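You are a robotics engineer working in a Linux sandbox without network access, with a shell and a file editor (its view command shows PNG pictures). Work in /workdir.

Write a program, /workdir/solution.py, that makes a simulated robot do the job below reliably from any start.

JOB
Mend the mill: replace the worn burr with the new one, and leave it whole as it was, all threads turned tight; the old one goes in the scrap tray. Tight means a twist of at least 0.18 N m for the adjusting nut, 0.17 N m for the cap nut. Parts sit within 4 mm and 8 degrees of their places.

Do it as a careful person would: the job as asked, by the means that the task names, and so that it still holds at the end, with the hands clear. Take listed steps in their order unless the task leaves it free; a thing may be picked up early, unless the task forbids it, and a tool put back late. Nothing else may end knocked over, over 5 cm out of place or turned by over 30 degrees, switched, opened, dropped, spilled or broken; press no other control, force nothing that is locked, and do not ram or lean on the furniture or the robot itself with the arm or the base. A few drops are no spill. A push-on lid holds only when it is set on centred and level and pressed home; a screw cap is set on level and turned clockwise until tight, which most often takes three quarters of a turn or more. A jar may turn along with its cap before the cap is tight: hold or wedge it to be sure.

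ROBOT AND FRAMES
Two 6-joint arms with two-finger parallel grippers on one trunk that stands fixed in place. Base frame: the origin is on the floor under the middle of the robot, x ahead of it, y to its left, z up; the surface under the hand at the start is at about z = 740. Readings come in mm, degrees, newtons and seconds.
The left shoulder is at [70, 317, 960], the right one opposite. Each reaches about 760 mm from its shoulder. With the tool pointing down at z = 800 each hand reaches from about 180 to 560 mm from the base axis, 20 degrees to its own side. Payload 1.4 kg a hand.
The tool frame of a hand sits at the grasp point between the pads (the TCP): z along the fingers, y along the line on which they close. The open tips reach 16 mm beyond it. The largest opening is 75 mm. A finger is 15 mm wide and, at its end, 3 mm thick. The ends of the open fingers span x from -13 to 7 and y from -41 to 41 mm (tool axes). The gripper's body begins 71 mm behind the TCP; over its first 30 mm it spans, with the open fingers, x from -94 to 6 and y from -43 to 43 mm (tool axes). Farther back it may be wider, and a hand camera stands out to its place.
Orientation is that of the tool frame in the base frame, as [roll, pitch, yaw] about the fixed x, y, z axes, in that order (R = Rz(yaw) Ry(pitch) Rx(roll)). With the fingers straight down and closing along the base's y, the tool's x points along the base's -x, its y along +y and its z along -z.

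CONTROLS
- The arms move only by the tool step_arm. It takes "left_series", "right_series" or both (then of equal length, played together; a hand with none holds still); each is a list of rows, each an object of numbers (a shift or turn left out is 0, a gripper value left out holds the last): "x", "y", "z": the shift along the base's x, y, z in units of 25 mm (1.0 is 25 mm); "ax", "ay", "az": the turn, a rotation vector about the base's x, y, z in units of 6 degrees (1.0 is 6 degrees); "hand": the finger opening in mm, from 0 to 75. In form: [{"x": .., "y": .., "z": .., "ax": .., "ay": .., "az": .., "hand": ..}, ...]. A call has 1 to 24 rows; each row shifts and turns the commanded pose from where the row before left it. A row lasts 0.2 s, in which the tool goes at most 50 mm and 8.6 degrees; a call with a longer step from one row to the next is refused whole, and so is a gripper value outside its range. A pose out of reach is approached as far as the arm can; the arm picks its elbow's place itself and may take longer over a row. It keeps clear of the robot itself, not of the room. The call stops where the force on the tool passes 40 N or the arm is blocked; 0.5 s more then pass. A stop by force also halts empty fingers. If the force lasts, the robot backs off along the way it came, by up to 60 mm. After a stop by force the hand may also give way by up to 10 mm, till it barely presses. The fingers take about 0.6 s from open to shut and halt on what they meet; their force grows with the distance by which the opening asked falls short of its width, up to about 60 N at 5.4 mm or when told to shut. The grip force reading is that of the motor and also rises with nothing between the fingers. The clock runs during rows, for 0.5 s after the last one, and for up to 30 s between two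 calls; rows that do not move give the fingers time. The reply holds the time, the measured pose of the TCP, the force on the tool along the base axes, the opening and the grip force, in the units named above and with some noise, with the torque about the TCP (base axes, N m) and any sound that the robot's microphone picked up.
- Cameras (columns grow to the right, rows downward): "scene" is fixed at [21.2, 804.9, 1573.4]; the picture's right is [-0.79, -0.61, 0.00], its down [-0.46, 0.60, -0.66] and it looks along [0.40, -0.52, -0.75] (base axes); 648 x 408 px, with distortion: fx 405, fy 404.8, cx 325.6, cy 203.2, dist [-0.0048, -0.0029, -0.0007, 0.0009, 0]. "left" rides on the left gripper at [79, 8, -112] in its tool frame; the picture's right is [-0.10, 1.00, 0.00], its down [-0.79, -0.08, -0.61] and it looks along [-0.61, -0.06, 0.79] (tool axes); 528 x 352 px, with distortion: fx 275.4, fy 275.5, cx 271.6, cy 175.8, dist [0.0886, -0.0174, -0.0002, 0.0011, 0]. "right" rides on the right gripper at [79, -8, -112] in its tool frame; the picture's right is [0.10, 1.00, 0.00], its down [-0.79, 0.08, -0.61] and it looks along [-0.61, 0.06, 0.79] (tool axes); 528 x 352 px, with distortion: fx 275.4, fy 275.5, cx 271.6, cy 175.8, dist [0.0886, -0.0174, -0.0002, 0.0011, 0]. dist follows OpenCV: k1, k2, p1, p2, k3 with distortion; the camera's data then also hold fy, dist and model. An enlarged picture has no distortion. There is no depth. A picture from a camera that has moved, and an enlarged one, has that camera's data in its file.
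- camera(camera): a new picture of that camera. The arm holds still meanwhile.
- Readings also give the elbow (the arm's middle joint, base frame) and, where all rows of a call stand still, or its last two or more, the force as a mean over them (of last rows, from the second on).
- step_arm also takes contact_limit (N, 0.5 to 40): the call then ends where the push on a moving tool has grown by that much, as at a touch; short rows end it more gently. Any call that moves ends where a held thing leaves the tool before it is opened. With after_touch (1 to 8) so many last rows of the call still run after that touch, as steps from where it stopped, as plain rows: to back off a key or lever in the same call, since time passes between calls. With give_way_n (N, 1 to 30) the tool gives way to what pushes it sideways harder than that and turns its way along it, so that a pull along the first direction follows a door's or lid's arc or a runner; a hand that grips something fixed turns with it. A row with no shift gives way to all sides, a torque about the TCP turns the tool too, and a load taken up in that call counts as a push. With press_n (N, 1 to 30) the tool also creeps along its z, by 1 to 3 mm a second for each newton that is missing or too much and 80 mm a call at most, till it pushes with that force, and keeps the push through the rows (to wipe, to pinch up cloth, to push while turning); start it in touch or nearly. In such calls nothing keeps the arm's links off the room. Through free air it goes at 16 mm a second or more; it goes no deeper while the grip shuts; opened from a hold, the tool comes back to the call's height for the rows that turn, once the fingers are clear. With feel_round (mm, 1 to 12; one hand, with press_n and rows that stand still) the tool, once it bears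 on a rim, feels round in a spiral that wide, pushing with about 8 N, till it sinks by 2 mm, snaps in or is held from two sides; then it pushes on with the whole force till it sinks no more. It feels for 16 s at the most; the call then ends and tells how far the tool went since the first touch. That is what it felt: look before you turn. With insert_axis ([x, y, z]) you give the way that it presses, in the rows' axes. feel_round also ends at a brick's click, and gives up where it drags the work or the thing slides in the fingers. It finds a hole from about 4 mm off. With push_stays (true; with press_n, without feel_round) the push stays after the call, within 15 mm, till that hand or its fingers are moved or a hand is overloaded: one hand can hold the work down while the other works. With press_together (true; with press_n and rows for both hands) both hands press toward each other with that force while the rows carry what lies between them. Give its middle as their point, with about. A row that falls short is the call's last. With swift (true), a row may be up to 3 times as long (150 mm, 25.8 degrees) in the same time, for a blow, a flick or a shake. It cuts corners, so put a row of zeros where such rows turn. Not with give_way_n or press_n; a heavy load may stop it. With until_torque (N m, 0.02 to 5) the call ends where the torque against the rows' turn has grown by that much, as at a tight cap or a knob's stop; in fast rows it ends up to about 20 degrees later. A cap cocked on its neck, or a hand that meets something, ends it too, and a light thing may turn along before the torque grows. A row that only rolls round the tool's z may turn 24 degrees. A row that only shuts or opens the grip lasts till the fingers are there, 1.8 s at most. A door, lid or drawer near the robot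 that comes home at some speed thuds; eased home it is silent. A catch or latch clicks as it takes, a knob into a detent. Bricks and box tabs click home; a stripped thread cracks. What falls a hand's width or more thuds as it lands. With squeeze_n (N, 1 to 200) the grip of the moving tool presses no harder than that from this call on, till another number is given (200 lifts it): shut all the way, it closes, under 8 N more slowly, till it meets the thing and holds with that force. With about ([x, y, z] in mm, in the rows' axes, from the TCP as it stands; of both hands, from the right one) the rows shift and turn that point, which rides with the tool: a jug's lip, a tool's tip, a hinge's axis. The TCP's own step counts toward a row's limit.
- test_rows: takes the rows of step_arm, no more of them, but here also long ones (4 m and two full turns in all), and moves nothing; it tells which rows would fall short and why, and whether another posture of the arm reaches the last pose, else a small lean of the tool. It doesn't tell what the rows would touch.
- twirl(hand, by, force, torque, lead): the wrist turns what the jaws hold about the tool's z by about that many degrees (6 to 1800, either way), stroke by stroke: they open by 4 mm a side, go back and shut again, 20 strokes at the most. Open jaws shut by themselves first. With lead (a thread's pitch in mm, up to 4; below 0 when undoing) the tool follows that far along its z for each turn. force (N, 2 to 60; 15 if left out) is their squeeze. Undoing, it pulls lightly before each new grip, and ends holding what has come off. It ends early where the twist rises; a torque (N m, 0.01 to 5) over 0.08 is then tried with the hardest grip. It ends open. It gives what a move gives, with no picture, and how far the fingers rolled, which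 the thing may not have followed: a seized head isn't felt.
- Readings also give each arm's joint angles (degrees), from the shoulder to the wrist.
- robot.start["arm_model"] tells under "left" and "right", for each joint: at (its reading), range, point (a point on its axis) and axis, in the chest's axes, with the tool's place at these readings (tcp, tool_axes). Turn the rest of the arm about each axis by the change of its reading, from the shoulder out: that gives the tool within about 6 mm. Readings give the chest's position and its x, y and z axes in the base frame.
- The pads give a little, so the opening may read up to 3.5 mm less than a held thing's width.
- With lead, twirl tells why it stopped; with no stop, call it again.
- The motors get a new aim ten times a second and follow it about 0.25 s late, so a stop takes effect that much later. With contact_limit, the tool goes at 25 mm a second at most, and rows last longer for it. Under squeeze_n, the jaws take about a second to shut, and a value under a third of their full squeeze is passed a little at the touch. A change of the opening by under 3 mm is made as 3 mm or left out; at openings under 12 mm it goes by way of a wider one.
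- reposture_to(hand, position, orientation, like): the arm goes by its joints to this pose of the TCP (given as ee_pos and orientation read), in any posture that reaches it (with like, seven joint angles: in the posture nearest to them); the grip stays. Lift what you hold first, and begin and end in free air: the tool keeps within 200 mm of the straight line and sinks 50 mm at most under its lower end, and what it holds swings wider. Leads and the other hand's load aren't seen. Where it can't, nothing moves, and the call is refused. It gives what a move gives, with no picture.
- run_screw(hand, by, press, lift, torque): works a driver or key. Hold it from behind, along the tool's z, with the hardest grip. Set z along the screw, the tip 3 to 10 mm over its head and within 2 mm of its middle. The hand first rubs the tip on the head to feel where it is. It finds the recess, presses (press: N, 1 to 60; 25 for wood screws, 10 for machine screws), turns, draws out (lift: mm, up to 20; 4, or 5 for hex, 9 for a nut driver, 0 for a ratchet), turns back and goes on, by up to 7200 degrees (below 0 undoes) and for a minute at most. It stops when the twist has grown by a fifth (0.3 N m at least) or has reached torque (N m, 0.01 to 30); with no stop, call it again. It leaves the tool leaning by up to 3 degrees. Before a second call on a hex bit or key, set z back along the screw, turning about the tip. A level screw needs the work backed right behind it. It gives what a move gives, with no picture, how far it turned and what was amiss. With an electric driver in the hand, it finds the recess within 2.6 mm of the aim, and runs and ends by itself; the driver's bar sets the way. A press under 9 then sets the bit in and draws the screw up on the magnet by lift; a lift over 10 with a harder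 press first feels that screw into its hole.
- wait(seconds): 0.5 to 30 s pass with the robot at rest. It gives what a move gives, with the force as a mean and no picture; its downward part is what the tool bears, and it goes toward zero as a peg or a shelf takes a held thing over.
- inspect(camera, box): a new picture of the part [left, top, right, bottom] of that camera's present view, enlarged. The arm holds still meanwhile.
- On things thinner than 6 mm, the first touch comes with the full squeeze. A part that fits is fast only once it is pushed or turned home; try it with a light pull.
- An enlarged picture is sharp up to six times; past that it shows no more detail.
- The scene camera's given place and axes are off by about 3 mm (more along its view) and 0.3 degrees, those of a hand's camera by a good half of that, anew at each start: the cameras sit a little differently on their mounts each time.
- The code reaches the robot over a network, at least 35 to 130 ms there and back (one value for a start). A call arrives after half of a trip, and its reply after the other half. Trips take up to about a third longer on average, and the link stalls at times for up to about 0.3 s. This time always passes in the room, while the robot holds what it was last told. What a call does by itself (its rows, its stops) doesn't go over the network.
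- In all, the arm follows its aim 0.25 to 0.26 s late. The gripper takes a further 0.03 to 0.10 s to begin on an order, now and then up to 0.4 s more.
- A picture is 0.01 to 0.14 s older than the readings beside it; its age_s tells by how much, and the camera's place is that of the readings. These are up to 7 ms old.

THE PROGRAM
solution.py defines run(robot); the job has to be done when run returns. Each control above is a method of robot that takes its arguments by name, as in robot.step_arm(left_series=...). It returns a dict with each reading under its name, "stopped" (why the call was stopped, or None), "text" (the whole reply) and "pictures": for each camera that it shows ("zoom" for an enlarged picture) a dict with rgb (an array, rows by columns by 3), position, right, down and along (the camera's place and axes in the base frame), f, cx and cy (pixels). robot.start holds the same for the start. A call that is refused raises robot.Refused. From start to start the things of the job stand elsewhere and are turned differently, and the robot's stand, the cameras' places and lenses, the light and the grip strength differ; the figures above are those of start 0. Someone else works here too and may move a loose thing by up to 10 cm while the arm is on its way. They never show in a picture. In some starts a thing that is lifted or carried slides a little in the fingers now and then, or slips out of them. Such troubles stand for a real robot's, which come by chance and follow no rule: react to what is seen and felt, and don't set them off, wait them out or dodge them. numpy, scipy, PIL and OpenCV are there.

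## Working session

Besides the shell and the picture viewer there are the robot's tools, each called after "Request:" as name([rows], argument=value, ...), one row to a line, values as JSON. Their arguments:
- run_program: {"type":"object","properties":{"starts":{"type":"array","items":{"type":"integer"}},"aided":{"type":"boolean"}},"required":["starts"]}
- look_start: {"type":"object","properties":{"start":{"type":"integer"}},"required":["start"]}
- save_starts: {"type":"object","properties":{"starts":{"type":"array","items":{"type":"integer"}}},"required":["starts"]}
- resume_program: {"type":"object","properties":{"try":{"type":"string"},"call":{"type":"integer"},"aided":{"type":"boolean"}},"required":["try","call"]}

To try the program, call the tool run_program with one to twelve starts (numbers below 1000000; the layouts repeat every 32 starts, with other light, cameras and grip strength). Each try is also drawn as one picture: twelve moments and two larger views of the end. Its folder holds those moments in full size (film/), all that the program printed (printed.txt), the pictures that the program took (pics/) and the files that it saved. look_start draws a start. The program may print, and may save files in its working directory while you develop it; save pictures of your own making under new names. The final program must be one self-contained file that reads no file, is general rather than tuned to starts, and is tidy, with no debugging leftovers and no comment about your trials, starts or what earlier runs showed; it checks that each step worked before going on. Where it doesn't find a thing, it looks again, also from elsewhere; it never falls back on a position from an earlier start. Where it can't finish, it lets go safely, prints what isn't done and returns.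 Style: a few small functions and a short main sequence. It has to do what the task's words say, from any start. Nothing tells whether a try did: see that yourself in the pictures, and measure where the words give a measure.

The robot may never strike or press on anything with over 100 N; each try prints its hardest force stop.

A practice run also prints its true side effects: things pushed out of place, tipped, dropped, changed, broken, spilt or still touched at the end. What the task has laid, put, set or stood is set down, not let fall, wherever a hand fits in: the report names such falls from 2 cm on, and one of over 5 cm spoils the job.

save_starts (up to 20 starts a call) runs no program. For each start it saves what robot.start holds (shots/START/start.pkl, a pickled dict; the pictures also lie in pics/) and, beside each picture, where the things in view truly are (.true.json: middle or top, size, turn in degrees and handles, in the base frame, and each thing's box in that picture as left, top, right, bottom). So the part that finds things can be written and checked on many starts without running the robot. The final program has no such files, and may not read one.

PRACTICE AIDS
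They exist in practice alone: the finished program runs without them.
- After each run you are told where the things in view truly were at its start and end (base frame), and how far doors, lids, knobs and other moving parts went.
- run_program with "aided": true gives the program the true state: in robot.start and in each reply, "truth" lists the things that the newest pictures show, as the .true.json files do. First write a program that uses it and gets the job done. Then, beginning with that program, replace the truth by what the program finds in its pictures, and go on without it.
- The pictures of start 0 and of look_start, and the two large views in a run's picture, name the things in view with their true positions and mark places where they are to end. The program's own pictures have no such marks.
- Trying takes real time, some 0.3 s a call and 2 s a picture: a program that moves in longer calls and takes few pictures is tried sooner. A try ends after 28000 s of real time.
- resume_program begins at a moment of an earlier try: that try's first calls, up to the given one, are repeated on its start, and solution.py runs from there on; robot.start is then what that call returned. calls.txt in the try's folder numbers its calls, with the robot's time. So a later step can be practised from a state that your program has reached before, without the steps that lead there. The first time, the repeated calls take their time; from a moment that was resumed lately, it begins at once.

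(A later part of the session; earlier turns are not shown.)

```bash
cd /workdir; ls; ls dev; wc -l dev/core.py; sed -n 1,420p dev/core.py
```

```text
dev
pics
runs
shots
solution.py
start0
__pycache__
basic.py
bundle.py
bundle2.py
core.py
core_old.py
exp.py
harness.py
kin.py
lay.py
mont.py
rect.py
sv.py
tools.py
vis.py
vis2.py
1047 dev/core.py
"""Replaces the worn burr of a coffee mill."""
from collections import namedtuple
from copy import copy

import cv2
import numpy as np
from numpy.linalg import inv, norm
from scipy.spatial import cKDTree
from scipy.spatial.transform import Rotation

UP = np.array([0, 0, 1.0])
TABLE = 740.0
GRID = np.stack(np.meshgrid(np.arange(120, 800, 4), np.arange(-700, 760, 4), TABLE), -1)[:, :, 0]  # places on the table
PINCH = np.array([-0.5, 0, 12])  # where the fingertips take a part, in the tool frame
EYE = np.array([79, 7.6, -112.7])  # the left hand's camera, in the tool frame


class Trouble(Exception):
    """The job cannot go on."""


class Setback(Trouble):
    """A step did not work out, and is worth another go."""


# ---------------------------------------------------------------- geometry

def turn(vector):
    return cv2.Rodrigues(np.radians(np.array(vector, float)))[0]


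def turn_of(R):
    return np.degrees(Rotation.from_matrix(R).as_rotvec())


def frame(place=(0, 0, 0), R=np.eye(3)):
    T = np.eye(4)
    T[:3, :3], T[:3, 3] = R, place
    return T


def apply(T, points):
    return np.asarray(points, float) @ T[:3, :3].T + T[:3, 3]


def unit(v):
    return v / np.maximum(norm(v, axis=-1, keepdims=True), 1e-9)


def difference(A, B):
    """The shift and the turn that take pose B to pose A."""
    return np.r_[A[:3, 3] - B[:3, 3], turn_of(A[:3, :3] @ B[:3, :3].T)]


def raised(T, height):
    return frame(height * UP) @ T


def wrap(angle):
    return (angle + 180) % 360 - 180


def yaw_of(T):
    return np.degrees(np.arctan2(T[1, 0], T[0, 0]))


def upright(place, yaw):
    return frame(place, turn(yaw * UP))


def turned(T, by, about):
    """The pose turned round the vertical through a point."""
    return upright(about, by) @ frame(-about) @ T


def between(A, B, count):
    """Poses of the hand that take its fingertips straight from A to B."""
    start = A @ frame(PINCH)
    return [frame(start[:3, 3] + w[:3], turn(w[3:]) @ start[:3, :3]) @ frame(-PINCH)
            for w in np.linspace(0, difference(B @ frame(PINCH), start), count + 1)[1:]]


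def pinch(point, heading, lean):
    """The hand's pose with its fingertips at a point, leaning ahead from straight down."""
    R = turn(heading * UP) @ turn([0, 180 - lean, 0])
    return frame(point - R @ PINCH, R)


# ---------------------------------------------------------------- shapes

def line(a, b, gap):
    count = max(2, int(norm(b - a) / gap))
    return a + np.linspace(0.08, 0.92, count)[:, None] * (b - a), np.tile(unit(b - a), (count, 1))


class Lathe:
    """A turned body. Its section runs counter-clockwise through corners (radius, z, rounding);
    a corner given without a rounding shows no edge."""

    def __init__(self, *corners, at=(0, 0, 0)):
        self.at, self.corners = np.array(at, float), np.array([c[:2] for c in corners], float)
        self.foot = self.corners[:, 1].min()
        normals = unit(np.roll(self.corners, -1, 0) - self.corners)[:, ::-1] * [1, -1]
        self.rings, section = [], []
        for corner, before, after in zip(corners, np.roll(normals, 1, 0), normals):
            rounding = sum(corner[2:])
            centre = corner[:2] - rounding * (before + after) / (1 + before @ after)
            section += [centre + rounding * unit(n) for n in np.linspace(before, after, 5)]
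            if corner[2:]:
                self.rings.append((centre, rounding, unit(before + after), unit(before + after) @ after))
        section = np.int32((np.array(section) - [0, self.foot]) * 10 + [0.5, 5.5])
        solid = cv2.fillPoly(np.zeros(section.max(0)[::-1] + 5, np.uint8), [section], 1)
        self.solid = cv2.erode(solid, np.ones((5, 5))) > 0

    def holds(self, points):
        x, y, z = np.moveaxis(points - self.at, -1, 0)
        rows, columns = self.solid.shape
        return self.solid[np.int32(np.clip((z - self.foot) * 10 + 5.5, 0, rows - 1)),
                          np.int32(np.minimum(np.hypot(x, y) * 10 + 0.5, columns - 1))]

    def edges(self, eye, gap):
        eye = eye - self.at
        for (r, z), rounding, middle, spread in self.rings:
            a = np.linspace(0, 2 * np.pi, max(12, int(2 * np.pi * r / gap)), endpoint=False)
            out = np.c_[np.cos(a), np.sin(a), 0 * a]
            n = unit(np.c_[eye[2] - z + 0 * a, r - out @ eye])
            n *= np.sign(n @ middle)[:, None]
            rim = n @ middle > spread
            n[~rim] = middle
            points = self.at + out * (r + rounding * n[:, :1]) + UP * (z + rounding * n[:, 1:])
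            shows = rim | (rounding < 0.7)
            yield points[shows], np.cross(UP, out)[shows]
        for (r0, z0), (r1, z1) in zip(self.corners, self.corners[1:]):
            if z1 - z0 >= 3:
                c = (r0 + (r1 - r0) / (z1 - z0) * (eye[2] - z0)) / np.hypot(*eye[:2])
                for side in (1, -1) if abs(c) < 0.9 else ():
                    a = np.arctan2(eye[1], eye[0]) + side * np.arccos(c)
                    out = np.array([np.cos(a), np.sin(a), 0])
                    yield line(self.at + r0 * out + z0 * UP, self.at + r1 * out + z1 * UP, gap)


class Block:
    """A box with rounded edges."""

    def __init__(self, low, high, rounding):
        self.at, self.rounding = np.add(high, low) / 2, rounding
        self.half = np.subtract(high, low) / 2 - rounding

    def holds(self, points):
        return norm(np.maximum(np.abs(points - self.at) - self.half + 0.15, 0), axis=-1) <= self.rounding

    def edges(self, eye, gap):
        for k in np.flatnonzero(self.half > 8):
            along, u, v = np.roll(np.eye(3), -k, 0)
            for a, b in ((u, v), (u, -v), (-u, v), (-u, -v)):
                corner = self.at + (a + b) * self.half
                n = unit(np.cross(along, eye - corner))
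                if (n @ a) * (n @ b) >= 0:
                    corner = corner + self.rounding * n * np.sign(n @ (a + b))
                    yield line(corner - along * self.half, corner + along * self.half, gap)


class Gripper:
    """The fingers at some opening, as their own camera sees them; swollen by a margin in what they hide."""
    OUTLINE = np.array([(5.4, 16.1, -30), (5.4, 8, -11.4), (5.4, 3.1, 15.8), (5.4, 0.3, 15.8), (-8.1, 0.3, 15.8),
                        (-36.2, 0.3, -25)])

    def __init__(self, opening, margin=0.8):
        self.half, self.margin = opening / 2, margin

    def holds(self, points):
        x, y, z, m = points[..., 0], np.abs(points[..., 1]) - self.half, points[..., 2], self.margin
        thickness = np.interp(z, (-50, -11.4, 15.8), (26, 8, 3.1))
        finger = (z < 15.8 + m) & (x < 5.4 + m) & (x > 0.69 * z - 19 - m) & (y > -m) & (y < thickness + m)
        return finger | ((z < -55) & (x < 10))

    def edges(self, eye, gap):
        for side in (1, -1):
            path = (self.OUTLINE + [0, self.half, 0]) * [1, side, 1]
            yield from (line(a, b, gap) for a, b in zip(path, path[1:]))


class Thing:
    """Something to find or to handle. Its pose is that of the middle of its foot.

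    radius, middle: its size and half its height;  colour, period: its patch, and the turn that leaves it alike;
    seat, mouth: the heights in the mill of its place, and of the start of its thread;
    hold, width, squeeze: how high, how wide and how hard it is pinched."""

    def __init__(self, name, shapes, radius, middle, colour='other', period=0, seat=0, mouth=0, pitch=0,
                 hold=0, width=0, squeeze=30):
        self.name, self.shapes, self.radius, self.middle = name, shapes, radius, middle * UP
        self.colour, self.period, self.seat, self.mouth, self.pitch = colour, period, seat, mouth or seat, pitch
        self.hold, self.width, self.squeeze = hold * UP, width, squeeze
        lattice = np.mgrid[-68:101:4, -68:69:4, 1:166:4].reshape(3, -1).T
        self.solid = lattice[np.any([shape.holds(lattice) for shape in shapes], 0)]

    def seated(self):
        """Its shapes at its place in the mill."""
        shapes = [copy(shape) for shape in self.shapes]
        for shape in shapes:
            shape.at = shape.at + self.seat * UP
        return shapes


MILL = Thing('mill', [
    Block((-68.1, -68.1, 1.3), (68.1, 68.1, 12.3), 0.6), Block((-53.5, -53.5, 5), (53.5, 53.5, 69), 1),
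    Block((-59.9, -59.9, 67), (59.9, 59.9, 75.3), 2.5),
    Lathe((16, 76), (30, 76), (30, 92), (46, 107), (49.05, 107.2, 1), (49.05, 110, 1), (45, 110), (26, 93), (16, 93)),
    Lathe((0, 110), (5, 110), (5, 123, 0), (4, 124), (4, 151, 0), (3, 152), (3, 164, 0), (2, 165, 0), (0, 165))],
    75, 60, 'brown', 90)
TRAY = Thing('scrap tray', [Block((-65, -50, 19), (65, 50, 22), 1.4)], 48, 15, 'red', 180)
BURR = [Lathe((5.5, 0), (15, 0, 0.3), (15, 2.5), (9.3, 15.3), (9, 15.8), (9, 25.8, 1), (5.5, 25.8, 0))]
NEW, WORN = (Thing(name, BURR, 15, 11, seat=78, hold=22, width=18, squeeze=25) for name in ('new burr', 'worn burr'))
SPACER = Thing('spacer', [Lathe((5.5, 0), (9, 0, 0.9), (9, 9, 0.9), (5.5, 9, 1))], 10, 5, seat=104, hold=6.3, width=18, squeeze=25)
NUT = Thing('adjusting nut', [Lathe((5.5, 0), (16.1, 0.4, 0), (16.1, 8.5), (16, 8.8), (16, 10, 0.8), (5.5, 10, 0))],
            16, 5, seat=113, mouth=122, pitch=1.5, hold=6.3, width=32)
COVER = Thing('cover', [Lathe((4.6, 0), (48, 0), (49, 1.3, 0), (22.05, 19.1, 0), (11.05, 19.1, 0), (11.05, 30.8, 0.9),
                              (4.6, 30.8, 0))], 45, 10, seat=110, hold=26, width=22)
CRANK = Thing('crank', [
    Lathe((4.5, 0), (10, 0, 0.8), (10, 12, 0.8), (4.5, 12, 0)), Block((8, -5.9, 6.7), (86, 5.9, 11), 0.8),
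    Lathe((0, 6), (8.8, 6), (8.8, 11), (7.5, 12), (12.85, 24.3, 10), (12.85, 34.4, 10), (8.5, 40.8, 2), (0, 40.8), at=(86, 0, 0))],
    12, 6, period=360, seat=141, hold=7, width=20, squeeze=50)
CAP = Thing('cap nut', [Lathe((0, 0), (12, 0.2, 0), (12, 13, 0), (9.05, 16.8, 0), (4, 19.2, 0), (0, 19.5))],
            13, 10, seat=153, mouth=159, pitch=1, hold=8, width=24)
TIP = 165  # the height of the shaft's end
KNOB = np.array([86, 0, 30])  # on the crank
SAG = frame(1.5 * UP, turn([0, 10, 0]))  # how the crank hangs on the shaft without the cap nut


# ---------------------------------------------------------------- seeing

Fit = namedtuple('Fit', 'pose quality change spread')


class View:
    """A picture and the pose of the camera that took it. Screens are (shapes, pose) pairs that hide things."""

    def __init__(self, picture, correction=np.eye(4)):
        axes = Rotation.from_matrix(np.array([picture['right'], picture['down'], picture['along']]).T).as_matrix()
        self.picture, self.screens = picture, []
        self.pose = correction @ frame(picture['position'], axes)
        self.rgb = cv2.GaussianBlur(picture['rgb'].astype(np.float32), (0, 0), 0.8)
        self.tone = self.rgb @ np.float32([[0.33, 2, -0.5], [0.33, -2, -0.5], [0.33, 0, 1]])
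        self.size = np.array(self.rgb.shape[1::-1])

    def pixels(self, points):
        p, c = self.picture, apply(inv(self.pose), points)
        x, y = np.moveaxis(c[..., :2] / np.maximum(c[..., 2:], 1), -1, 0)
        k1, k2, p1, p2, _ = p.get('dist', np.zeros(5))
        r = np.minimum(x * x + y * y, 2)
        g = 1 + r * (k1 + r * k2)
        x, y = x * g + 2 * p1 * x * y + p2 * (r + 2 * x * x), y * g + p1 * (r + 2 * y * y) + 2 * p2 * x * y
        return np.stack([p['f'] * x + p['cx'], p.get('fy', p['f']) * y + p['cy']], -1)

    def shows(self, points, screens=()):
        pixels = self.pixels(points)
        seen = ((pixels > 3) & (pixels < self.size - 4)).all(-1)
        rays = points[seen][:, None] + unit(self.pose[:3, 3] - points[seen])[:, None] * np.geomspace(0.6, 150, 50)[:, None]
        hidden = np.zeros(len(rays), bool)
        for shapes, T in [*self.screens, *screens]:
            local = apply(inv(T), rays)
            hidden |= np.any([shape.holds(local) for shape in shapes], (0, 2))
        seen[seen] = ~hidden
        return seen

    def masks(self):
        """Where the picture shows the green table top, something else, the mill's brown and the tray's red."""
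        red, green, blue = np.moveaxis(self.rgb / (self.rgb.sum(-1, keepdims=True) + 15), -1, 0)
        greenness = (2 * green - red - blue) * (green > red)
        bare = greenness > 0.72 * np.median(np.r_[0.1, greenness[greenness > 0.07]])
        return {'bare': bare, 'other': ~bare, 'brown': (red - green > 0.06) & (green > 0.22), 'red': red - green > 0.25}

    def blobs(self, colour, height, radius):
        """The places on the table that show a patch of that colour and size, the clearest first."""
        centres = GRID + height * UP
        pixels, depth = self.pixels(centres), apply(inv(self.pose), centres)[..., 2:]
        mask, size = np.float32(self.masks()[colour]), radius * self.picture['f'] / np.maximum(depth, 1)
        score = sum(weight * sample(mask, pixels + size * scale * np.array([np.cos(a), np.sin(a)])) / 12
                    for scale, weight in ((0.3, 0.4), (0.7, 0.6), (1.7, -1)) for a in np.radians(range(0, 360, 30)))
        score = cv2.blur(score * ((pixels > 0) & (pixels < self.size)).all(-1), (3, 3))
        places = []
        while score.max() > 0.35 and len(places) < 6:
            places.append(GRID.reshape(-1, 3)[score.argmax()])
            score[norm(GRID - places[-1], axis=-1) < 3 * radius] = 0
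        return places

    def outline(self, shapes, T):
        """The edge points of the shapes that show at pose T, their pixels, and the edges' normals there."""
        eye = apply(inv(T), self.pose[:3, 3])
        edges = [edge for shape in shapes for edge in shape.edges(eye, 3.5 * norm(eye) / self.picture['f'])]
        points, along = map(np.vstack, zip(*edges))
        seen = self.shows(apply(T, points), [(shapes, T)])
        points, along = points[seen], along[seen]
        pixels = self.pixels(apply(T, points))
        return points, pixels, unit(self.pixels(apply(T, points + 0.1 * along)) - pixels)[:, ::-1] * [1, -1]

    def nearest_edges(self, pixels, normals, span):
        """How far along each normal the picture has an edge, and how clear that edge is (0 to 1)."""
        d = np.arange(-span - 1, span + 1.1, 0.5)
        n = normals[:, None]
        at = pixels[:, None] + n * d[:, None]
        step = sum(sample(self.tone, at + 0.8 * n + beside) - sample(self.tone, at - 0.8 * n + beside)
                   for beside in np.multiply.outer((-1.5, 0, 1.5), n[..., ::-1] * [1, -1]))
        g = norm(step, axis=-1) / 3 / (sample(self.tone, at)[..., 0].mean(1, keepdims=True) + 25)
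        peaks = (g[:, 1:-1] >= g[:, :-2]) & (g[:, 1:-1] > g[:, 2:])
        best = np.argmax(peaks * g[:, 1:-1] * np.exp(-(d[1:-1] / span) ** 2), 1) + 1
        a, b, c = (g[np.arange(len(g)), best + k] for k in (-1, 0, 1))
        return d[best] + np.clip((a - c) / np.minimum(a - 2 * b + c, -1e-6), -2, 2) / 4, peaks.any(1) * b * b / (b * b + 0.01)

    def best_shift(self, pixels, normals, reach):
        """The shift, up to reach pixels, that lays the most outline points on edges that run their way."""
        stride = max(1, reach / 18)
        tone = cv2.GaussianBlur(self.tone, (0, 0), stride / 2)
        light = 80 * (cv2.blur(tone[..., 0], (7, 7))[..., None] + 25) / stride
        steps = np.arange(-reach, reach + 0.1, stride)
        shifts = np.stack(np.meshgrid(steps, steps), -1).reshape(-1, 2)
        gx, gy = (sample(cv2.Sobel(tone, -1, k, 1 - k, ksize=5) / light, pixels + shifts[:, None]) for k in (1, 0))
        nx, ny = normals[:, :1], normals[:, 1:]
        match = np.maximum(norm(gx * nx + gy * ny, axis=-1) - norm(gx * ny - gy * nx, axis=-1), 0)
        return shifts[np.argmax((match / (match + 0.08)).mean(1))]

    def fit(self, shapes, guess, spread, pivot=(0, 0, 0), reach=0):
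        """Moves the shapes from a guessed pose onto the picture's edges. Spread is the guess's covariance:
        shifts and turns about the pivot, in the shapes' own axes."""
        def pose(change):
            return guess @ frame(pivot + change[:3], turn(change[3:])) @ frame(np.negative(pivot))

        change, trust = np.zeros(6), inv(spread)
        for span in [reach] * (reach > 8) + [8, 6, 4, 3, 2, 2, 1.5, 1.5]:
            points, pixels, normals = self.outline(shapes, pose(change))
            if len(points) < 15:
                return Fit(guess, 0, np.zeros(6), spread)
            J = np.array([((self.pixels(apply(pose(change + e / 100), points)) - pixels) * normals).sum(1) * 100
                          for e in np.eye(6)]).T
            if span > 8:
                offsets, clear, scale = normals @ self.best_shift(pixels, normals, span), np.ones(len(J)), 2
            else:
                (offsets, clear), scale = self.nearest_edges(pixels, normals, span), max(0.5, span / 3)
            step = np.zeros(6)
            for width in scale * np.array([3, 1.5, 1, 1, 1]):
                weights = clear / (1 + ((offsets - J @ step) / width) ** 2) * min(1, 40 / len(J)) * 4
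                after = inv(J.T @ (weights[:, None] * J) + trust)
                step = after @ (J.T @ (weights * offsets) - trust @ change)
            change = change + step
        on_edge = (clear > 0.25) & (np.abs(offsets - J @ step) < 1.2)
        self.last = dict(u=pixels, ok=on_edge)
        return Fit(pose(change), on_edge.mean(), change, after)

    def recognise(self, shapes, guesses, spread, pivot, reach):
        """The best fit from several guesses; reach is in mm."""
        reach *= self.picture['f'] / norm(apply(guesses[0], pivot) - self.pose[:3, 3])
        best = max((self.fit(shapes, guess, spread, pivot, reach) for guess in guesses), key=lambda fit: fit.quality)
        return self.fit(shapes, best.pose, spread, pivot)


def sample(image, pixels):
    x, y = np.moveaxis(np.float32(pixels), -1, 0)
    return cv2.remap(image, x, y, cv2.INTER_LINEAR, borderMode=cv2.BORDER_REPLICATE)


def give(shift, tilt, yaw=None):
    """A covariance of poses from their likely errors in mm and degrees."""
    return np.diag(np.square([*np.broadcast_to(shift, 3), tilt, tilt, tilt if yaw is None else yaw]))


# ---------------------------------------------------------------- the arm

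def series(rows, opening=None):
    grip = {} if opening is None else {'hand': float(opening)}
    return [dict(zip(('x', 'y', 'z', 'ax', 'ay', 'az'), (row / np.repeat([25, 6], 3)).tolist()), **grip) for row in rows]


class Arm:
    """One arm. It learns from its camera how far its readings are off, and moves by true poses."""
    JOINTS = [0, 1, 3, 4, 5, 6]

    def __init__(self, robot, side):
        self.robot, self.side, self.sign = robot, side, 1 if side == 'left' else -1
        self.bias = np.zeros(3)
        self.note(robot.start)
        self.wide = View(robot.start['pictures'][side], inv(self.read))
        eye = EYE * [1, self.sign, 1]
        self.bias, self.wide.pose[:3, 3] = self.read[:3, :3] @ (self.wide.pose[:3, 3] - eye), eye
        self.note(robot.start)
        model, chest = robot.start['arm_model'][side], np.array(robot.start['chest position'])
        self.zero, self.range, points, axes = (np.array(model[key])[self.JOINTS] for key in ('at', 'range', 'point', 'axis'))
        self.points, self.axes = points + chest, unit(axes)
        self.tool = frame(model['tcp'] + chest, Rotation.from_matrix(np.transpose(model['tool_axes'])).as_matrix())
        # The errors: joint offsets, joint play, and shifts of the base and of the tool.
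        self.errors, self.spread = np.zeros(18), np.diag(np.square([3.0] * 6 + [0.15] * 6 + [25, 25, 4, 4, 4, 4]))
        self.mount, self.calibrated = np.eye(4), False

    def __getitem__(self, name):
        return np.array(self.reading[f'{self.side}_{name}'])

    def note(self, reading):
        self.reading = reading
        self.read = frame(self['ee_pos'] + self.bias, Rotation.from_euler('xyz', self['orientation'], degrees=True).as_matrix())

    def chain(self, joints, errors):
        """The hand's pose at these joint readings, and how it shifts and turns with each joint."""
        T, points, axes = frame(errors[12:15]), [], []
        for point, axis, angle in zip(self.points, self.axes, joints - self.zero + errors[:6] + errors[6:12]):
            points.append(apply(T, point))
            axes.append(T[:3, :3] @ axis)
            R = turn(axis * angle)
            T = T @ frame(point - R @ point, R)
        T = T @ self.tool @ frame(errors[15:])
        return T, np.c_[np.radians(np.cross(axes, T[:3, 3] - points)), axes].T

    def solve(self, pose, joints, errors):
        """The joint readings for a pose, found from those given; None where it is out of reach."""
        for _ in range(25):
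            T, J = self.chain(joints, errors)
            miss = difference(pose, T)
            if norm(miss) < 0.02:
                return joints
            step = np.linalg.solve(J.T @ J + 0.002 * np.eye(6), J.T @ miss)
            joints = joints + step * min(1, 25 / np.abs(step).max())
```

```bash
cd /workdir; sed -n 420,1100p dev/core.py
```

```text
            joints = joints + step * min(1, 25 / np.abs(step).max())
        return None

    def joints(self):
        rough = self['joint angles'][self.JOINTS]
        T, J = self.chain(rough, np.zeros(18))
        return rough + np.linalg.solve(J.T @ J + 0.002 * np.eye(6), J.T @ difference(self.read, T))

    def pose(self):
        return self.chain(self.joints(), self.errors)[0]

    def call(self, control, **arguments):
        self.note(getattr(self.robot, control)(**arguments))
        return self.reading

    def play(self, rows, opening=None, **options):
        """Runs rows of shifts (mm) and turns (degrees); tells why they stopped, if they did."""
        for k in range(0, len(rows), 24):
            if self.call('step_arm', **{f'{self.side}_series': series(rows[k:k + 24], opening)}, **options)['stopped']:
                return self.reading['stopped']

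    def rows(self, poses):
        """One row for each true pose."""
        joints, aims = self.joints(), [self.read]
        for pose in poses:
            joints = self.solve(pose, joints, self.errors)
            if joints is None:
                raise Setback(f'the {self.side} arm cannot reach {pose[:3, 3].round()}')
            aims.append(self.chain(joints, np.zeros(18))[0])
        return [difference(b, a) for a, b in zip(aims, aims[1:])]

    def go(self, pose, speed=40, within=None, **options):
        """Goes straight to a true pose, at so many mm a row; with within, corrects till it is that near."""
        for attempt in range(7 if within else 1):
            now = self.pose()
            shift, angle = norm(difference(pose @ frame(PINCH), now @ frame(PINCH)).reshape(2, 3), axis=1)
            if attempt and max(shift, angle) < within:
                break
            rows = self.rows(between(now, pose, int(max(shift / speed, angle / 7)) + 1))
            stopped = self.play(np.multiply(rows, 0.8 if attempt else 1), **options)
            if stopped:
                raise Setback(stopped)

    def circle(self, by, about, rise=0, **options):
        """Turns the hand round the vertical through a point; tells how far it got, and whether it was stopped."""
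        start, count = self.pose(), int(abs(by) / 7) + 1
        stopped = self.play(self.rows(raised(turned(start, by * k / count, about), rise * k / count)
                                      for k in range(1, count + 1)), **options)
        return difference(self.pose(), start)[5], stopped

    def bearing(self, point):
        x, y, _ = point - self.points[0] - self.errors[12:15]
        return np.degrees(np.arctan2(y, x))

    def distance(self, points):
        return norm((points - self.points[0] - self.errors[12:15])[..., :2], axis=-1)

    def reaches(self, pose):
        joints = self.solve(pose, np.r_[-self.bearing(pose[:3, 3]), self.zero[1:]], self.errors)
        return joints is not None and (np.abs(joints[:, None] - self.range.mean(1)[:, None]) < np.diff(self.range) / 2 - 3).all() \
            and joints[2] + min(self.errors[2], 0) > 40

    def spares_robot(self, poses):
        """Whether the hand can go through these poses without meeting the robot itself."""
        reply = self.robot.test_rows(**{f'{self.side}_series': series(self.rows(poses))})
        return not reply.get(f'{self.side} hand would fall short')

    def above(self, pose):
        """The pose at travelling height, drawn in as far as the reach demands."""
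        high = raised(pose, max(TABLE + 225 - apply(pose, PINCH)[2], 0))
        inward = turn(self.bearing(pose[:3, 3]) * UP) @ [-1, 0, 0]
        return next(filter(self.reaches, (frame(back * inward) @ high for back in range(0, 250, 15))), high)

    def travel(self, pose, opening=None):
        self.go(self.above(self.pose()))
        self.go(self.above(pose), opening=opening)
        self.go(pose, 25)

    def lookout(self, radius, bearing):
        """A high pose from which the hand's camera sees much of the table."""
        place = self.points[0] * [1, 1, 0] + turn(self.sign * bearing * UP) @ [radius, 0, TABLE + 260]
        return pinch(place, self.sign * bearing, radius / 11 - 16)

    def grip(self, opening, squeeze=30):
        self.play([np.zeros(6)], opening, squeeze_n=squeeze)

    def look(self, point=None, radius=0):
        """A picture from the hand's camera; with a point, enlarged to that radius around it."""
        if point is None:
            picture = self.robot.camera(camera=self.side)['pictures'][self.side]
        else:
            point = apply(inv(self.pose() @ self.mount), point)
            half = np.array([1.5, 1]) * np.clip(radius * self.wide.picture['f'] / norm(point - self.wide.pose[:3, 3]), 30, 170)
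            middle = np.clip(self.wide.pixels(point), half, self.wide.size - half)
            box = np.int32(np.r_[middle - half, middle + half]).tolist()
            picture = self.robot.inspect(camera=self.side, box=box)['pictures']['zoom']
        view = View(picture)
        self.read = view.pose @ inv(self.wide.pose)
        view.pose = self.pose() @ self.mount @ self.wide.pose
        view.screens.append(([Gripper(self['gripper_width'])], self.pose()))
        return view

    def find_mount(self, view):
        """Corrects the camera's place on the hand by where the fingers show."""
        fit = view.fit([Gripper(self['gripper_width'], -1)], np.eye(4), give(2.5, 0.1), reach=10)
        if fit.quality > 0.8:
            self.mount = inv(fit.pose)
        return fit.quality > 0.8

    def calibrate(self, view, shapes, T, pivot=(0, 0, 130), reach=12):
        """Corrects the arm's errors by where the view shows shapes that are known to be at pose T."""
        spread = self.spread.copy()
        spread[6:12], spread[:, 6:12] = 0, 0
        spread[6:12, 6:12] = np.eye(6) * 0.15 ** 2
        hand, J = self.chain(self.joints(), self.errors)
        H = np.hstack([J, J, np.eye(6, 3), np.eye(6, 3) @ hand[:3, :3]])
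        H[:3] += np.radians(np.cross(H[3:].T, apply(T, pivot) - hand[:3, 3])).T
        H = -np.kron(np.eye(2), T[:3, :3].T) @ H
        expected = H @ spread @ H.T + give(0.2, 0.03)
        fit = view.fit(shapes, T, expected, pivot, reach)
        if fit.quality > 0.6:
            self.calibrated = True
            gain = spread @ H.T @ inv(expected)
            play = self.errors[6:12].copy()
            self.errors[6:12] = 0
            self.errors += gain @ (fit.change + H[:, 6:12] @ play)
            self.spread = spread - gain @ (expected - fit.spread) @ gain.T
        return fit.quality > 0.6


# ---------------------------------------------------------------- the job

LOOKOUTS = [(260, -20), (260, -50), (260, 12), (260, 45), (170, 0), (170, -40), (390, -35), (390, -10), (390, -55), (390, 20)]
REST = (260, 45)
LEANS = (15, 20, 10, 25, 5, 30, 0, 35, 40, 44, 48, 51)
SPAN = 50  # half of a turning stroke, in degrees
HAND = np.array([(82, 0, -120, 32), (-44, 22, -100, 52), (-44, -22, -100, 52), (-44, 0, -170, 50), (-44, 0, -240, 48),
                 (-22, 26, -48, 28), (-22, -26, -48, 28), (-9, 24, -15, 17), (-9, -24, -15, 17),
                 (-1, 19, 9, 9), (-1, -19, 9, 9)])  # balls that enclose the hand: x, y, z, radius


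class Job:
    """What is known of the table, and the steps of the work."""

    def __init__(self, robot):
        self.arms = [Arm(robot, side) for side in ('left', 'right')]
        self.arm = self.arms[0]  # the one in use
        self.loose = {}  # the poses of the things on the table
        self.stack = {part: frame(part.seat * UP) for part in (WORN, SPACER, NUT, COVER, CAP)}  # the poses on the mill
        self.held = {}  # the pose in the hand
        self.bare = np.zeros(GRID.shape[:2], bool)
        self.crank_yaw = None

    def pose(self, thing):
        if thing in self.held:
            return self.arm.pose() @ self.held[thing]
        return self.loose[MILL] @ self.stack[thing] if thing in self.stack else self.loose[thing]

    def note(self, thing, pose, where):
        """Keeps a thing's pose among the loose, the stacked or the held."""
        for poses in (self.loose, self.stack, self.held):
            poses.pop(thing, None)
        base = self.loose[MILL] if where is self.stack else self.arm.pose() if where is self.held else np.eye(4)
        where[thing] = inv(base) @ pose

    def others(self, *things):
        known = [*self.loose, *self.held, *(self.stack if MILL in self.loose else ())]
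        return [other for other in known if other not in things]

    def use(self, arm):
        if arm is not self.arm:
            self.arm.travel(self.arm.lookout(*REST))
            self.arm = arm

    # ------------------------------------------------------------ finding things

    def look(self, point, radius, *things):
        """An enlarged view of some things, screened by all the others."""
        view = self.arm.look(point, radius)
        view.screens += [(other.shapes, self.pose(other)) for other in self.others(*things)]
        return view

    def mill_shapes(self):
        return MILL.shapes + COVER.seated() * (COVER in self.stack)

    def sight_mill(self, reach=12):
        """Calibrates the arm on the mill, if that shows where it should."""
        point = apply(self.loose[MILL], 110 * UP)
        view = self.look(point, 45 + 0.15 * norm(point - apply(self.arm.pose(), EYE)), MILL, *[COVER] * (COVER in self.stack))
        return self.arm.calibrate(view, self.mill_shapes(), self.loose[MILL], reach=reach)

    def spot(self, thing, wide):
        """The pose of a thing that shows on the table in a wide view, else None."""
        hidden = [thing, *self.stack] if thing is MILL else [thing]
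        shapes = self.mill_shapes() if thing is MILL else thing.shapes
        spread = give((20, 20, 4), 0.5, 10) if self.arm.calibrated else give(25, 4, 10)
        for place in wide.blobs(thing.colour, thing.middle[2], thing.radius):
            screens = [(other.shapes, self.pose(other)) for other in self.others(*hidden)]
            if thing.colour != 'other' or wide.shows(place + thing.middle[None], screens)[0]:
                view = self.look(place + thing.middle, 12 + 1.8 * thing.radius, *hidden)
                guesses = [upright(place, yaw) for yaw in range(0, thing.period or 1, 12)]
                fit = view.recognise(shapes, guesses, spread, thing.middle, 6 + 0.5 * thing.radius)
                if fit.quality > 0.68:
                    return upright(fit.pose[:3, 3], yaw_of(fit.pose))

    def get_bearings(self):
        """Ties an arm that is not yet calibrated to the mill."""
        pose = self.spot(MILL, self.arm.look())
        if pose is not None:
            pose[2, 3] = TABLE
            self.arm.errors[12:15] = (self.loose.setdefault(MILL, pose) - pose)[:3, 3]
            self.sight_mill(reach=45)

    def scan(self, things):
        """Notes the bare table in view, and those of the things that show; returns the others."""
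        if not self.arm.calibrated:
            self.get_bearings()
        if not self.arm.calibrated:
            return things
        self.sight_mill(reach=20)
        wide = self.arm.look()
        bare = cv2.copyMakeBorder(np.float32(wide.masks()['bare'])[1:-1, 1:-1], 1, 1, 1, 1, cv2.BORDER_CONSTANT)
        self.bare |= sample(bare, wide.pixels(GRID)) > 0.5
        poses = {thing: self.spot(thing, wide) for thing in things}
        self.loose.update({thing: pose for thing, pose in poses.items() if pose is not None})
        return [thing for thing in things if poses[thing] is None]

    def find(self, thing):
        """Looks for a thing from where the hand is, then from one lookout after another."""
        last = self.loose[thing][:3, 3] if thing in self.loose else np.array([450, 0, TABLE])
        lookouts = [(arm, arm.lookout(*lookout)) for arm in ([self.arm] if self.held else self.arms) for lookout in LOOKOUTS]
        lookouts.sort(key=lambda pair: norm(apply(pair[1], (-120, 0, 260)) - last) + 150 * (pair[0] is not self.arm))
        for arm, pose in [(self.arm, self.arm.pose()), *lookouts]:
            self.use(arm)
            arm.travel(pose, None if self.held else 0)
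            if not self.scan([thing]):
                return
        raise Trouble(f'the {thing.name} is nowhere to be seen')

    def survey(self):
        """Finds the mill, the new burr, the tray and the free room; the arm nearer to the mill will work on it."""
        missing = [NEW, TRAY]
        for arm in self.arms:
            arm.find_mount(arm.wide)
            arm.travel(arm.lookout(*REST), 0)
        for arm in self.arms:
            self.use(arm)
            for lookout in LOOKOUTS[:4]:
                arm.go(arm.lookout(*lookout))
                missing = self.scan(missing)
        for thing in [MILL] * (MILL not in self.loose) + missing:
            self.find(thing)
        self.arms.sort(key=lambda arm: arm.distance(self.loose[MILL][:3, 3]))
        self.use(self.arms[0])
        self.survey_crank()
        self.crank_yaw = yaw_of(self.stack[CRANK])

    def survey_crank(self):
        """Finds which way the crank points on the mill."""
        hub = apply(self.loose[MILL], CRANK.seat * UP)
        bearing, hanging = self.arm.bearing(hub), np.eye(4) if CAP in self.stack else SAG
        for back, aside in ((70, 0), (90, 20), (90, -20), (120, 0)):
            self.arm.travel(self.arm.above(pinch(hub + turn((bearing + aside) * UP) @ [-back, 0, 0], bearing + aside, 15)), 75)
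            if self.sight_mill(reach=30):
                guesses = [upright(hub, yaw) @ hanging for yaw in range(0, 360, 10)]
                fit = self.look(hub, 115, CRANK).recognise(CRANK.shapes, guesses, give(1, 3, 8), CRANK.middle, 0)
                if fit.quality > 0.65:
                    return self.note(CRANK, fit.pose, self.stack)
        raise Setback('the crank does not show on the mill')

    def measure(self, part, doubt):
        """Takes a close look at a part that should be within so many mm of its noted pose."""
        pose, on_mill = self.pose(part), part in self.stack
        if on_mill and not self.sight_mill():
            raise Setback('the mill is not where it was')
        view = self.look(apply(pose, 0.7 * part.hold), part.radius + 12 + doubt, part)
        tilt = 3 if on_mill and part is CRANK else 0.4
        spread = give((0.5, 0.5, doubt) if on_mill else doubt, tilt, 4 if part.period else 0.01)
        fit = view.recognise(part.shapes, [pose], spread, part.middle, 0 if on_mill else 2 * doubt)
        if fit.quality < (0.4 if on_mill else 0.55):
            raise Setback(f'the {part.name} is not where it should be')
        self.note(part, fit.pose, self.stack if on_mill else self.loose)
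        return norm((fit.pose - pose)[:3, 3])

    def check_grip(self, part):
        """Sees how a part sits in the fingers now; tells whether that was clear."""
        self.feel_grip(part)
        pose = self.pose(part)
        view = self.look(apply(pose, 0.7 * part.hold), part.radius + 14, part)
        yaw = 4 if part.period else 0.01
        firm = view.recognise(part.shapes, [pose], give(1.5, 1.5, yaw), part.hold, 2)
< truncated lines 292-338 >
..._of(pose), pose[:3, 3]) for other in [yaw] + yaws * (not exact))
        return next((pose for pose in poses if self.allows(arm, part, pose, grasp, obstacles)), None)

    def free_places(self, arm, part, grasp, taker):
        """Poses on the bare table where the arm can leave the part for the taker, the handiest first."""
        room = 4 * cv2.distanceTransform(cv2.medianBlur(np.uint8(self.bare), 5), cv2.DIST_L2, 5)
        places, obstacles = GRID[::4, ::4][room[::4, ::4] > 55], self.obstacles(part)
        cost = np.maximum(*(np.abs(one.distance(places) - 360) for one in (arm, taker))) \
            + 0.2 * norm(places - self.loose[MILL][:3, 3], axis=1)
        for place in places[np.argsort(cost)]:
            for aside in (0, 25, -25):
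                pose = upright(place, arm.bearing(place) + aside - yaw_of(grasp) - 180)
                body = apply(pose, part.solid)
                if sample(room, (body[None, :, :2] - GRID[0, 0, :2]) / 4).min() > 25 and obstacles.query(body)[0].min() > 40 \
                        and self.allows(arm, part, pose, grasp, obstacles) \
                        and (taker is arm or self.stance(taker, part, pose, pinch(part.hold, 0, 25)) is not None):
                    yield pose

    def destination(self, arm, part, grasp, goal, taker):
        """The pose at which the arm can leave the part at its goal (None for anywhere on the table), else None."""
        if goal is MILL:
            yaw = yaw_of(self.loose[MILL]) + self.crank_yaw if part is CRANK else None
            return self.stance(arm, part, raised(self.loose[MILL], part.seat), grasp, yaw)
        if goal is TRAY:
            return self.stance(arm, part, raised(self.loose[TRAY], 4), grasp)
        return next(self.free_places(arm, part, grasp, taker), None)

    def plan(self, part, goal):
        """An arm, its grasp, and the poses at which it takes and leaves the part. Where no arm can take it
        to its goal, that is a place on the way; the goal that is reached comes last."""
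        worker, pose = self.arms[0], self.pose(part)
        taker = min(self.arms, key=lambda arm: arm.distance(self.loose[TRAY][:3, 3])) if goal is TRAY else worker
        for reached in dict.fromkeys([goal, None]):
            for arm in self.arms[:1 if part in self.stack or reached is MILL else 2]:
                for lean in LEANS:
                    behind = part is CRANK and abs(wrap(yaw_of(pose) - arm.bearing(pose[:3, 3]))) > 90
                    grasp = pinch(part.hold, 180 * behind, lean)
                    fixed = part is CRANK and part in self.loose
                    source = self.stance(arm, part, pose, grasp, yaw_of(pose) if part is CRANK else None, fixed)
                    target = None if source is None else self.destination(arm, part, grasp, reached, taker)
                    if target is not None:
                        return arm, grasp, source, target, reached
        raise Trouble(f'no arm can move the {part.name}')

    # ------------------------------------------------------------ handling

    def slide(self, part, line, step, end):
        """Steps the held part up or down the vertical through a pose, till its foot is that far above the pose
        or it resists. Returns its height, and how far the hand lags behind its aim."""
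        lag, (x, y, height) = 0, (self.pose(part) - line)[:3, 3]
        while lag < 13 and (end - height) * step > 0:
            play = min(1, 0.8 / np.hypot(x, y))
            self.arm.go(frame([x * play, y * play, height + step]) @ line @ inv(self.held[part]), 3)
            self.feel_grip(part)
            aim, (x, y, height) = height + step, (self.pose(part) - line)[:3, 3]
            lag = max(0, lag + (aim - height) * np.sign(step))
        return height, lag

    def ease(self, rise):
        self.arm.play([np.r_[rise * UP, 0, 0, 0] / 2] * 2)

    def close_on(self, part, squeeze):
        self.arm.grip(0, squeeze)
        self.feel_grip(part)

    def take(self, part, source, grasp):
        """Pinches a part and lifts it clear; a nut is unscrewed first."""
        arm, on_mill = self.arm, part in self.stack
        if on_mill and part is CRANK:
            self.swing_crank(yaw_of(source))
        elif not part.period:
            self.note(part, turned(source, -SPAN * bool(on_mill and part.pitch), source[:3, 3]), self.stack if on_mill else self.loose)
        arm.travel(raised(self.pose(part) @ grasp, self.lift(source)), part.width + 14)
        if self.measure(part, 2 if on_mill else 8) > 12:
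            raise Setback(f'the {part.name} has moved')
        arm.go(raised(self.pose(part) @ grasp, 20), 15, within=2)
        arm.go(self.pose(part) @ grasp, 6, within=1.5)
        self.measure(part, 2)
        if on_mill and part.pitch:
            return self.unscrew(part, yaw_of(source), grasp)
        arm.go(self.pose(part) @ grasp, 6, within=0.8)
        self.close_on(part, part.squeeze)
        if not self.draw_up(part):
            raise Setback(f'the {part.name} sticks')

    def draw_up(self, part):
        """Lifts the pinched part clear; tells whether it came."""
        pose, where = self.pose(part), self.stack if part in self.stack else self.loose
        line = upright(pose[:3, 3], yaw_of(pose))
        self.note(part, pose, self.held)
        height, lag = self.slide(part, line, 6, 10)
        if lag >= 13:
            self.ease(-0.7 * lag)
            self.note(part, pose, where)
            return False
        if where is self.stack:
            self.slide(part, line, 10, self.lift(line) - 8)
        self.arm.go(raised(line, self.lift(line)) @ inv(self.held[part]), 6)
        self.check_grip(part)
        return True

    def let_go(self, part, where):
        pose = self.pose(part)
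        self.arm.grip(part.width + 14)
        self.note(part, upright(pose[:3, 3], yaw_of(pose)), where)
        self.arm.go(raised(self.arm.pose(), self.lift(pose)), 10)

    def set_down(self, part, target):
        """Stands the held part on the table or in the tray."""
        self.arm.travel(raised(target, 40) @ inv(self.held[part]))
        self.check_grip(part)
        self.arm.go(raised(target, 14) @ inv(self.held[part]), 8, within=2)
        height, lag = self.slide(part, target, -5, -25)
        if height > 10 or lag < 13:
            self.bare[norm(GRID - target[:3, 3], axis=-1) < 20] = False
            raise Setback(f'the {part.name} does not come to stand')
        self.ease(0.5 * lag)
        self.let_go(part, self.loose)
        self.measure(part, 4)

    def put_on(self, part, target):
        """Threads the held part on the shaft and lowers it to its seat; a nut is screwed tight."""
        line = turned(target, SPAN * bool(part.pitch), target[:3, 3])
        tip, bottom = TIP - part.seat, part.mouth - part.seat
        self.arm.travel(raised(line, tip + 15) @ inv(self.held[part]))
        for nudge in ((0, 0, 0), (0, 0, 0), (1, 0, 0), (-1, 0, 0)):
            self.arm.go(raised(line, tip + 15) @ inv(self.held[part]), 6)
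            if not (self.sight_mill(20) and self.check_grip(part)):
                raise Setback(f'the {part.name} cannot be aimed at the shaft')
            self.arm.go(raised(line, tip + 6) @ inv(self.held[part]), 4, within=1)
            self.sight_mill()
            self.arm.go(raised(line, tip + 2) @ frame(nudge) @ inv(self.held[part]), 3, within=0.6)
            height, lag = self.slide(part, line, -5, bottom - 6)
            if abs(height - bottom) < 2.5 and norm((self.pose(part) - line)[:2, 3]) < 3:
                break
            self.slide(part, line, 10, tip)
        else:
            raise Setback(f'the {part.name} does not go on the shaft')
        if part.pitch:
            return self.screw(part, yaw_of(target))
        self.ease(0.5 * lag)
        self.let_go(part, self.stack)
        self.note(part, line @ SAG if part is CRANK else line, self.stack)
        if self.measure(part, 2) > 3:
            raise Setback(f'the {part.name} is not down on its seat')

    # ------------------------------------------------------------ turning

    def regrip(self, nut, yaw, grasp, squeeze, look=False):
        """Opens the fingers, takes the hand round to that yaw and pinches the nut again."""
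        self.arm.grip(nut.width + 11)
        self.note(nut, upright(self.axis(self.stack[nut][2, 3]), yaw), self.stack)
        if look:
            self.arm.go(raised(self.pose(nut) @ grasp, 1))
            self.measure(nut, 1.5)
            self.note(nut, upright(self.axis(np.clip(self.stack[nut][2, 3], nut.seat, nut.mouth)), yaw), self.stack)
        self.arm.go(self.pose(nut) @ grasp, within=1)
        self.close_on(nut, squeeze)

    def axis(self, height):
        return apply(self.loose[MILL], height * UP)

    def twist(self, nut, by, press=0, **options):
        """Turns the pinched nut along its thread; tells whether a rise in the torque stopped it."""
        if press:
            self.ease(-press)
        done, stopped = self.arm.circle(by, self.axis(0), by / 360 * nut.pitch, **options)
        self.stack[nut][2, 3] += done / 360 * nut.pitch
        self.note(nut, turned(self.pose(nut), done, self.axis(0)), self.stack)
        return bool(stopped)

    def unscrew(self, nut, yaw, grasp):
        for stroke in range(45):
            self.regrip(nut, yaw - SPAN, grasp, 200 if stroke % 6 == 0 else 35, look=stroke % 6 == 5)
            self.twist(nut, 2 * SPAN)
            if self.stack[nut][2, 3] > nut.mouth - 0.1 * nut.pitch:
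                self.stack[nut][2, 3] = nut.mouth
                if self.draw_up(nut):
                    if nut is CAP:
                        self.stack[CRANK] = upright(CRANK.seat * UP, yaw_of(self.stack[CRANK])) @ SAG
                    return
        raise Trouble(f'the {nut.name} does not come off')

    def screw(self, nut, yaw):
        """Runs the held nut down from the start of its thread, and tightens it."""
        grasp = inv(self.held[nut])
        grasp = pinch(nut.hold, 0, np.degrees(np.arctan2(grasp[0, 2], -grasp[2, 2])))
        self.note(nut, upright(self.axis(nut.mouth), yaw + SPAN), self.stack)
        self.twist(nut, -2 * SPAN)
        self.ease(8)
        drag = []
        for stroke in range(45):
            self.regrip(nut, yaw + SPAN, grasp, 30, look=stroke % 6 == 3)
            press = 7 * (stroke < 4 or self.stack[nut][2, 3] > nut.mouth - nut.pitch)
            stopped = self.twist(nut, -2 * SPAN, press, until_torque=0.15)
            if not stopped:
                drag.append(self.arm['wrist_torque'][2])
                self.ease(press) if press else None
            if self.stack[nut][2, 3] < nut.seat + (1 if stopped else -0.5) and self.tighten(nut, yaw, grasp, np.median(drag)):
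                break
        else:
            raise Trouble(f'the {nut.name} does not get tight')
        self.arm.grip(nut.width + 11)
        self.arm.go(raised(self.arm.pose(), self.lift(self.pose(nut))), 10)
        self.measure(nut, 2)
        if self.stack[nut][2, 3] > nut.seat + 1.5:
            raise Trouble(f'the {nut.name} jams above its seat')

    def tighten(self, nut, yaw, grasp, drag):
        """Turns on in small steps till the torque stands well above what tight means, beyond the joints' own drag."""
        self.regrip(nut, yaw + SPAN, grasp, 200)
        start, torques = self.arm.pose(), [0]
        aims = self.arm.rows(turned(start, -by, self.axis(0)) for by in range(3, 2 * SPAN, 3))
        for row in aims:
            self.arm.play([row, np.zeros(6), np.zeros(6)])
            torques.append(self.arm['wrist_torque'][2] - drag)
            if np.mean(torques[-2:]) > 0.3:
                break
        return np.convolve(torques, [0.5, 0.5]).max() > 0.25

    def swing_crank(self, yaw):
        """Turns the loose crank by its knob till it points that way."""
        arm = self.arm
        for _ in range(6):
            self.survey_crank()
            by = wrap(yaw - yaw_of(self.pose(CRANK)))
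            if abs(by) < 3.5:
                return
            by, knob = np.clip(by, -60, 60), apply(self.pose(CRANK), KNOB)
            hands = (pinch(knob, arm.bearing(knob) - by / 2, lean) for lean in (15, 20, 25, 30, 35, 40, 45))
            hand = next((hand for hand in hands if all(arm.reaches(raised(turned(hand, k * by, self.axis(0)), 45)) for k in (0, 1))), None)
            if hand is None:
                break
            arm.travel(raised(hand, 45), 44)
            self.sight_mill()
            arm.go(hand, 8, within=1.5)
            arm.grip(0, 10)
            arm.circle(by, self.axis(0), 2)
            arm.grip(44)
            arm.go(raised(arm.pose(), 40), 10)
        raise Trouble('the crank cannot be turned to where it should point')

    # ------------------------------------------------------------ whole steps

    def recover(self, part):
        """Empties the hand after a setback, and finds the mill and the part again."""
        self.arm.call('wait', seconds=1)
        if part in self.held and abs(self.arm['gripper_width'] - part.width + 1) < 4:
            pose = self.pose(part)
            self.arm.go(raised(self.arm.pose(), max(self.lift(pose), 0)), 6)
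            target = self.destination(self.arm, part, inv(self.held[part]), None, self.arm)
            if target is None:
                raise Trouble(f'there is no room to set the {part.name} down')
            return self.set_down(part, target)
        if part in self.held:
            pose = self.pose(part)
            if self.on_mill(pose) and pose[2, 3] < TABLE + TIP:
                self.note(part, upright(self.axis(part.mouth), yaw_of(pose)), self.stack)
            else:
                self.note(part, upright([*pose[:2, 3], TABLE], 0), self.loose)
        self.arm.grip(part.width + 14)
        self.arm.go(raised(self.arm.pose(), max(self.lift(self.pose(part)), 0)), 10)
        self.find(MILL if part in self.stack else part)

    def move(self, part, goal=None):
        """Brings a part on the mill, in the tray or, without a goal, anywhere on the table."""
        for _ in range(8):
            try:
                arm, grasp, source, target, reached = self.plan(part, goal)
                self.use(arm)
                self.take(part, source, grasp)
                (self.put_on if reached is MILL else self.set_down)(part, target)
                if reached is goal:
                    return
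            except Setback as setback:
                print(f'Another go: {setback}.')
                self.recover(part)
        raise Trouble(f'the {part.name} could not be moved')


def run(robot):
    job = Job(robot)
    job.survey()
    for part in (CAP, CRANK, COVER, NUT, SPACER):
        job.move(part)
    job.move(WORN, TRAY)
    for part in (NEW, SPACER, NUT, COVER, CRANK):
        job.move(part, MILL)
    job.swing_crank(yaw_of(job.loose[MILL]) + job.crank_yaw)
    job.move(CAP, MILL)
    job.arm.travel(job.arm.lookout(*REST))
```

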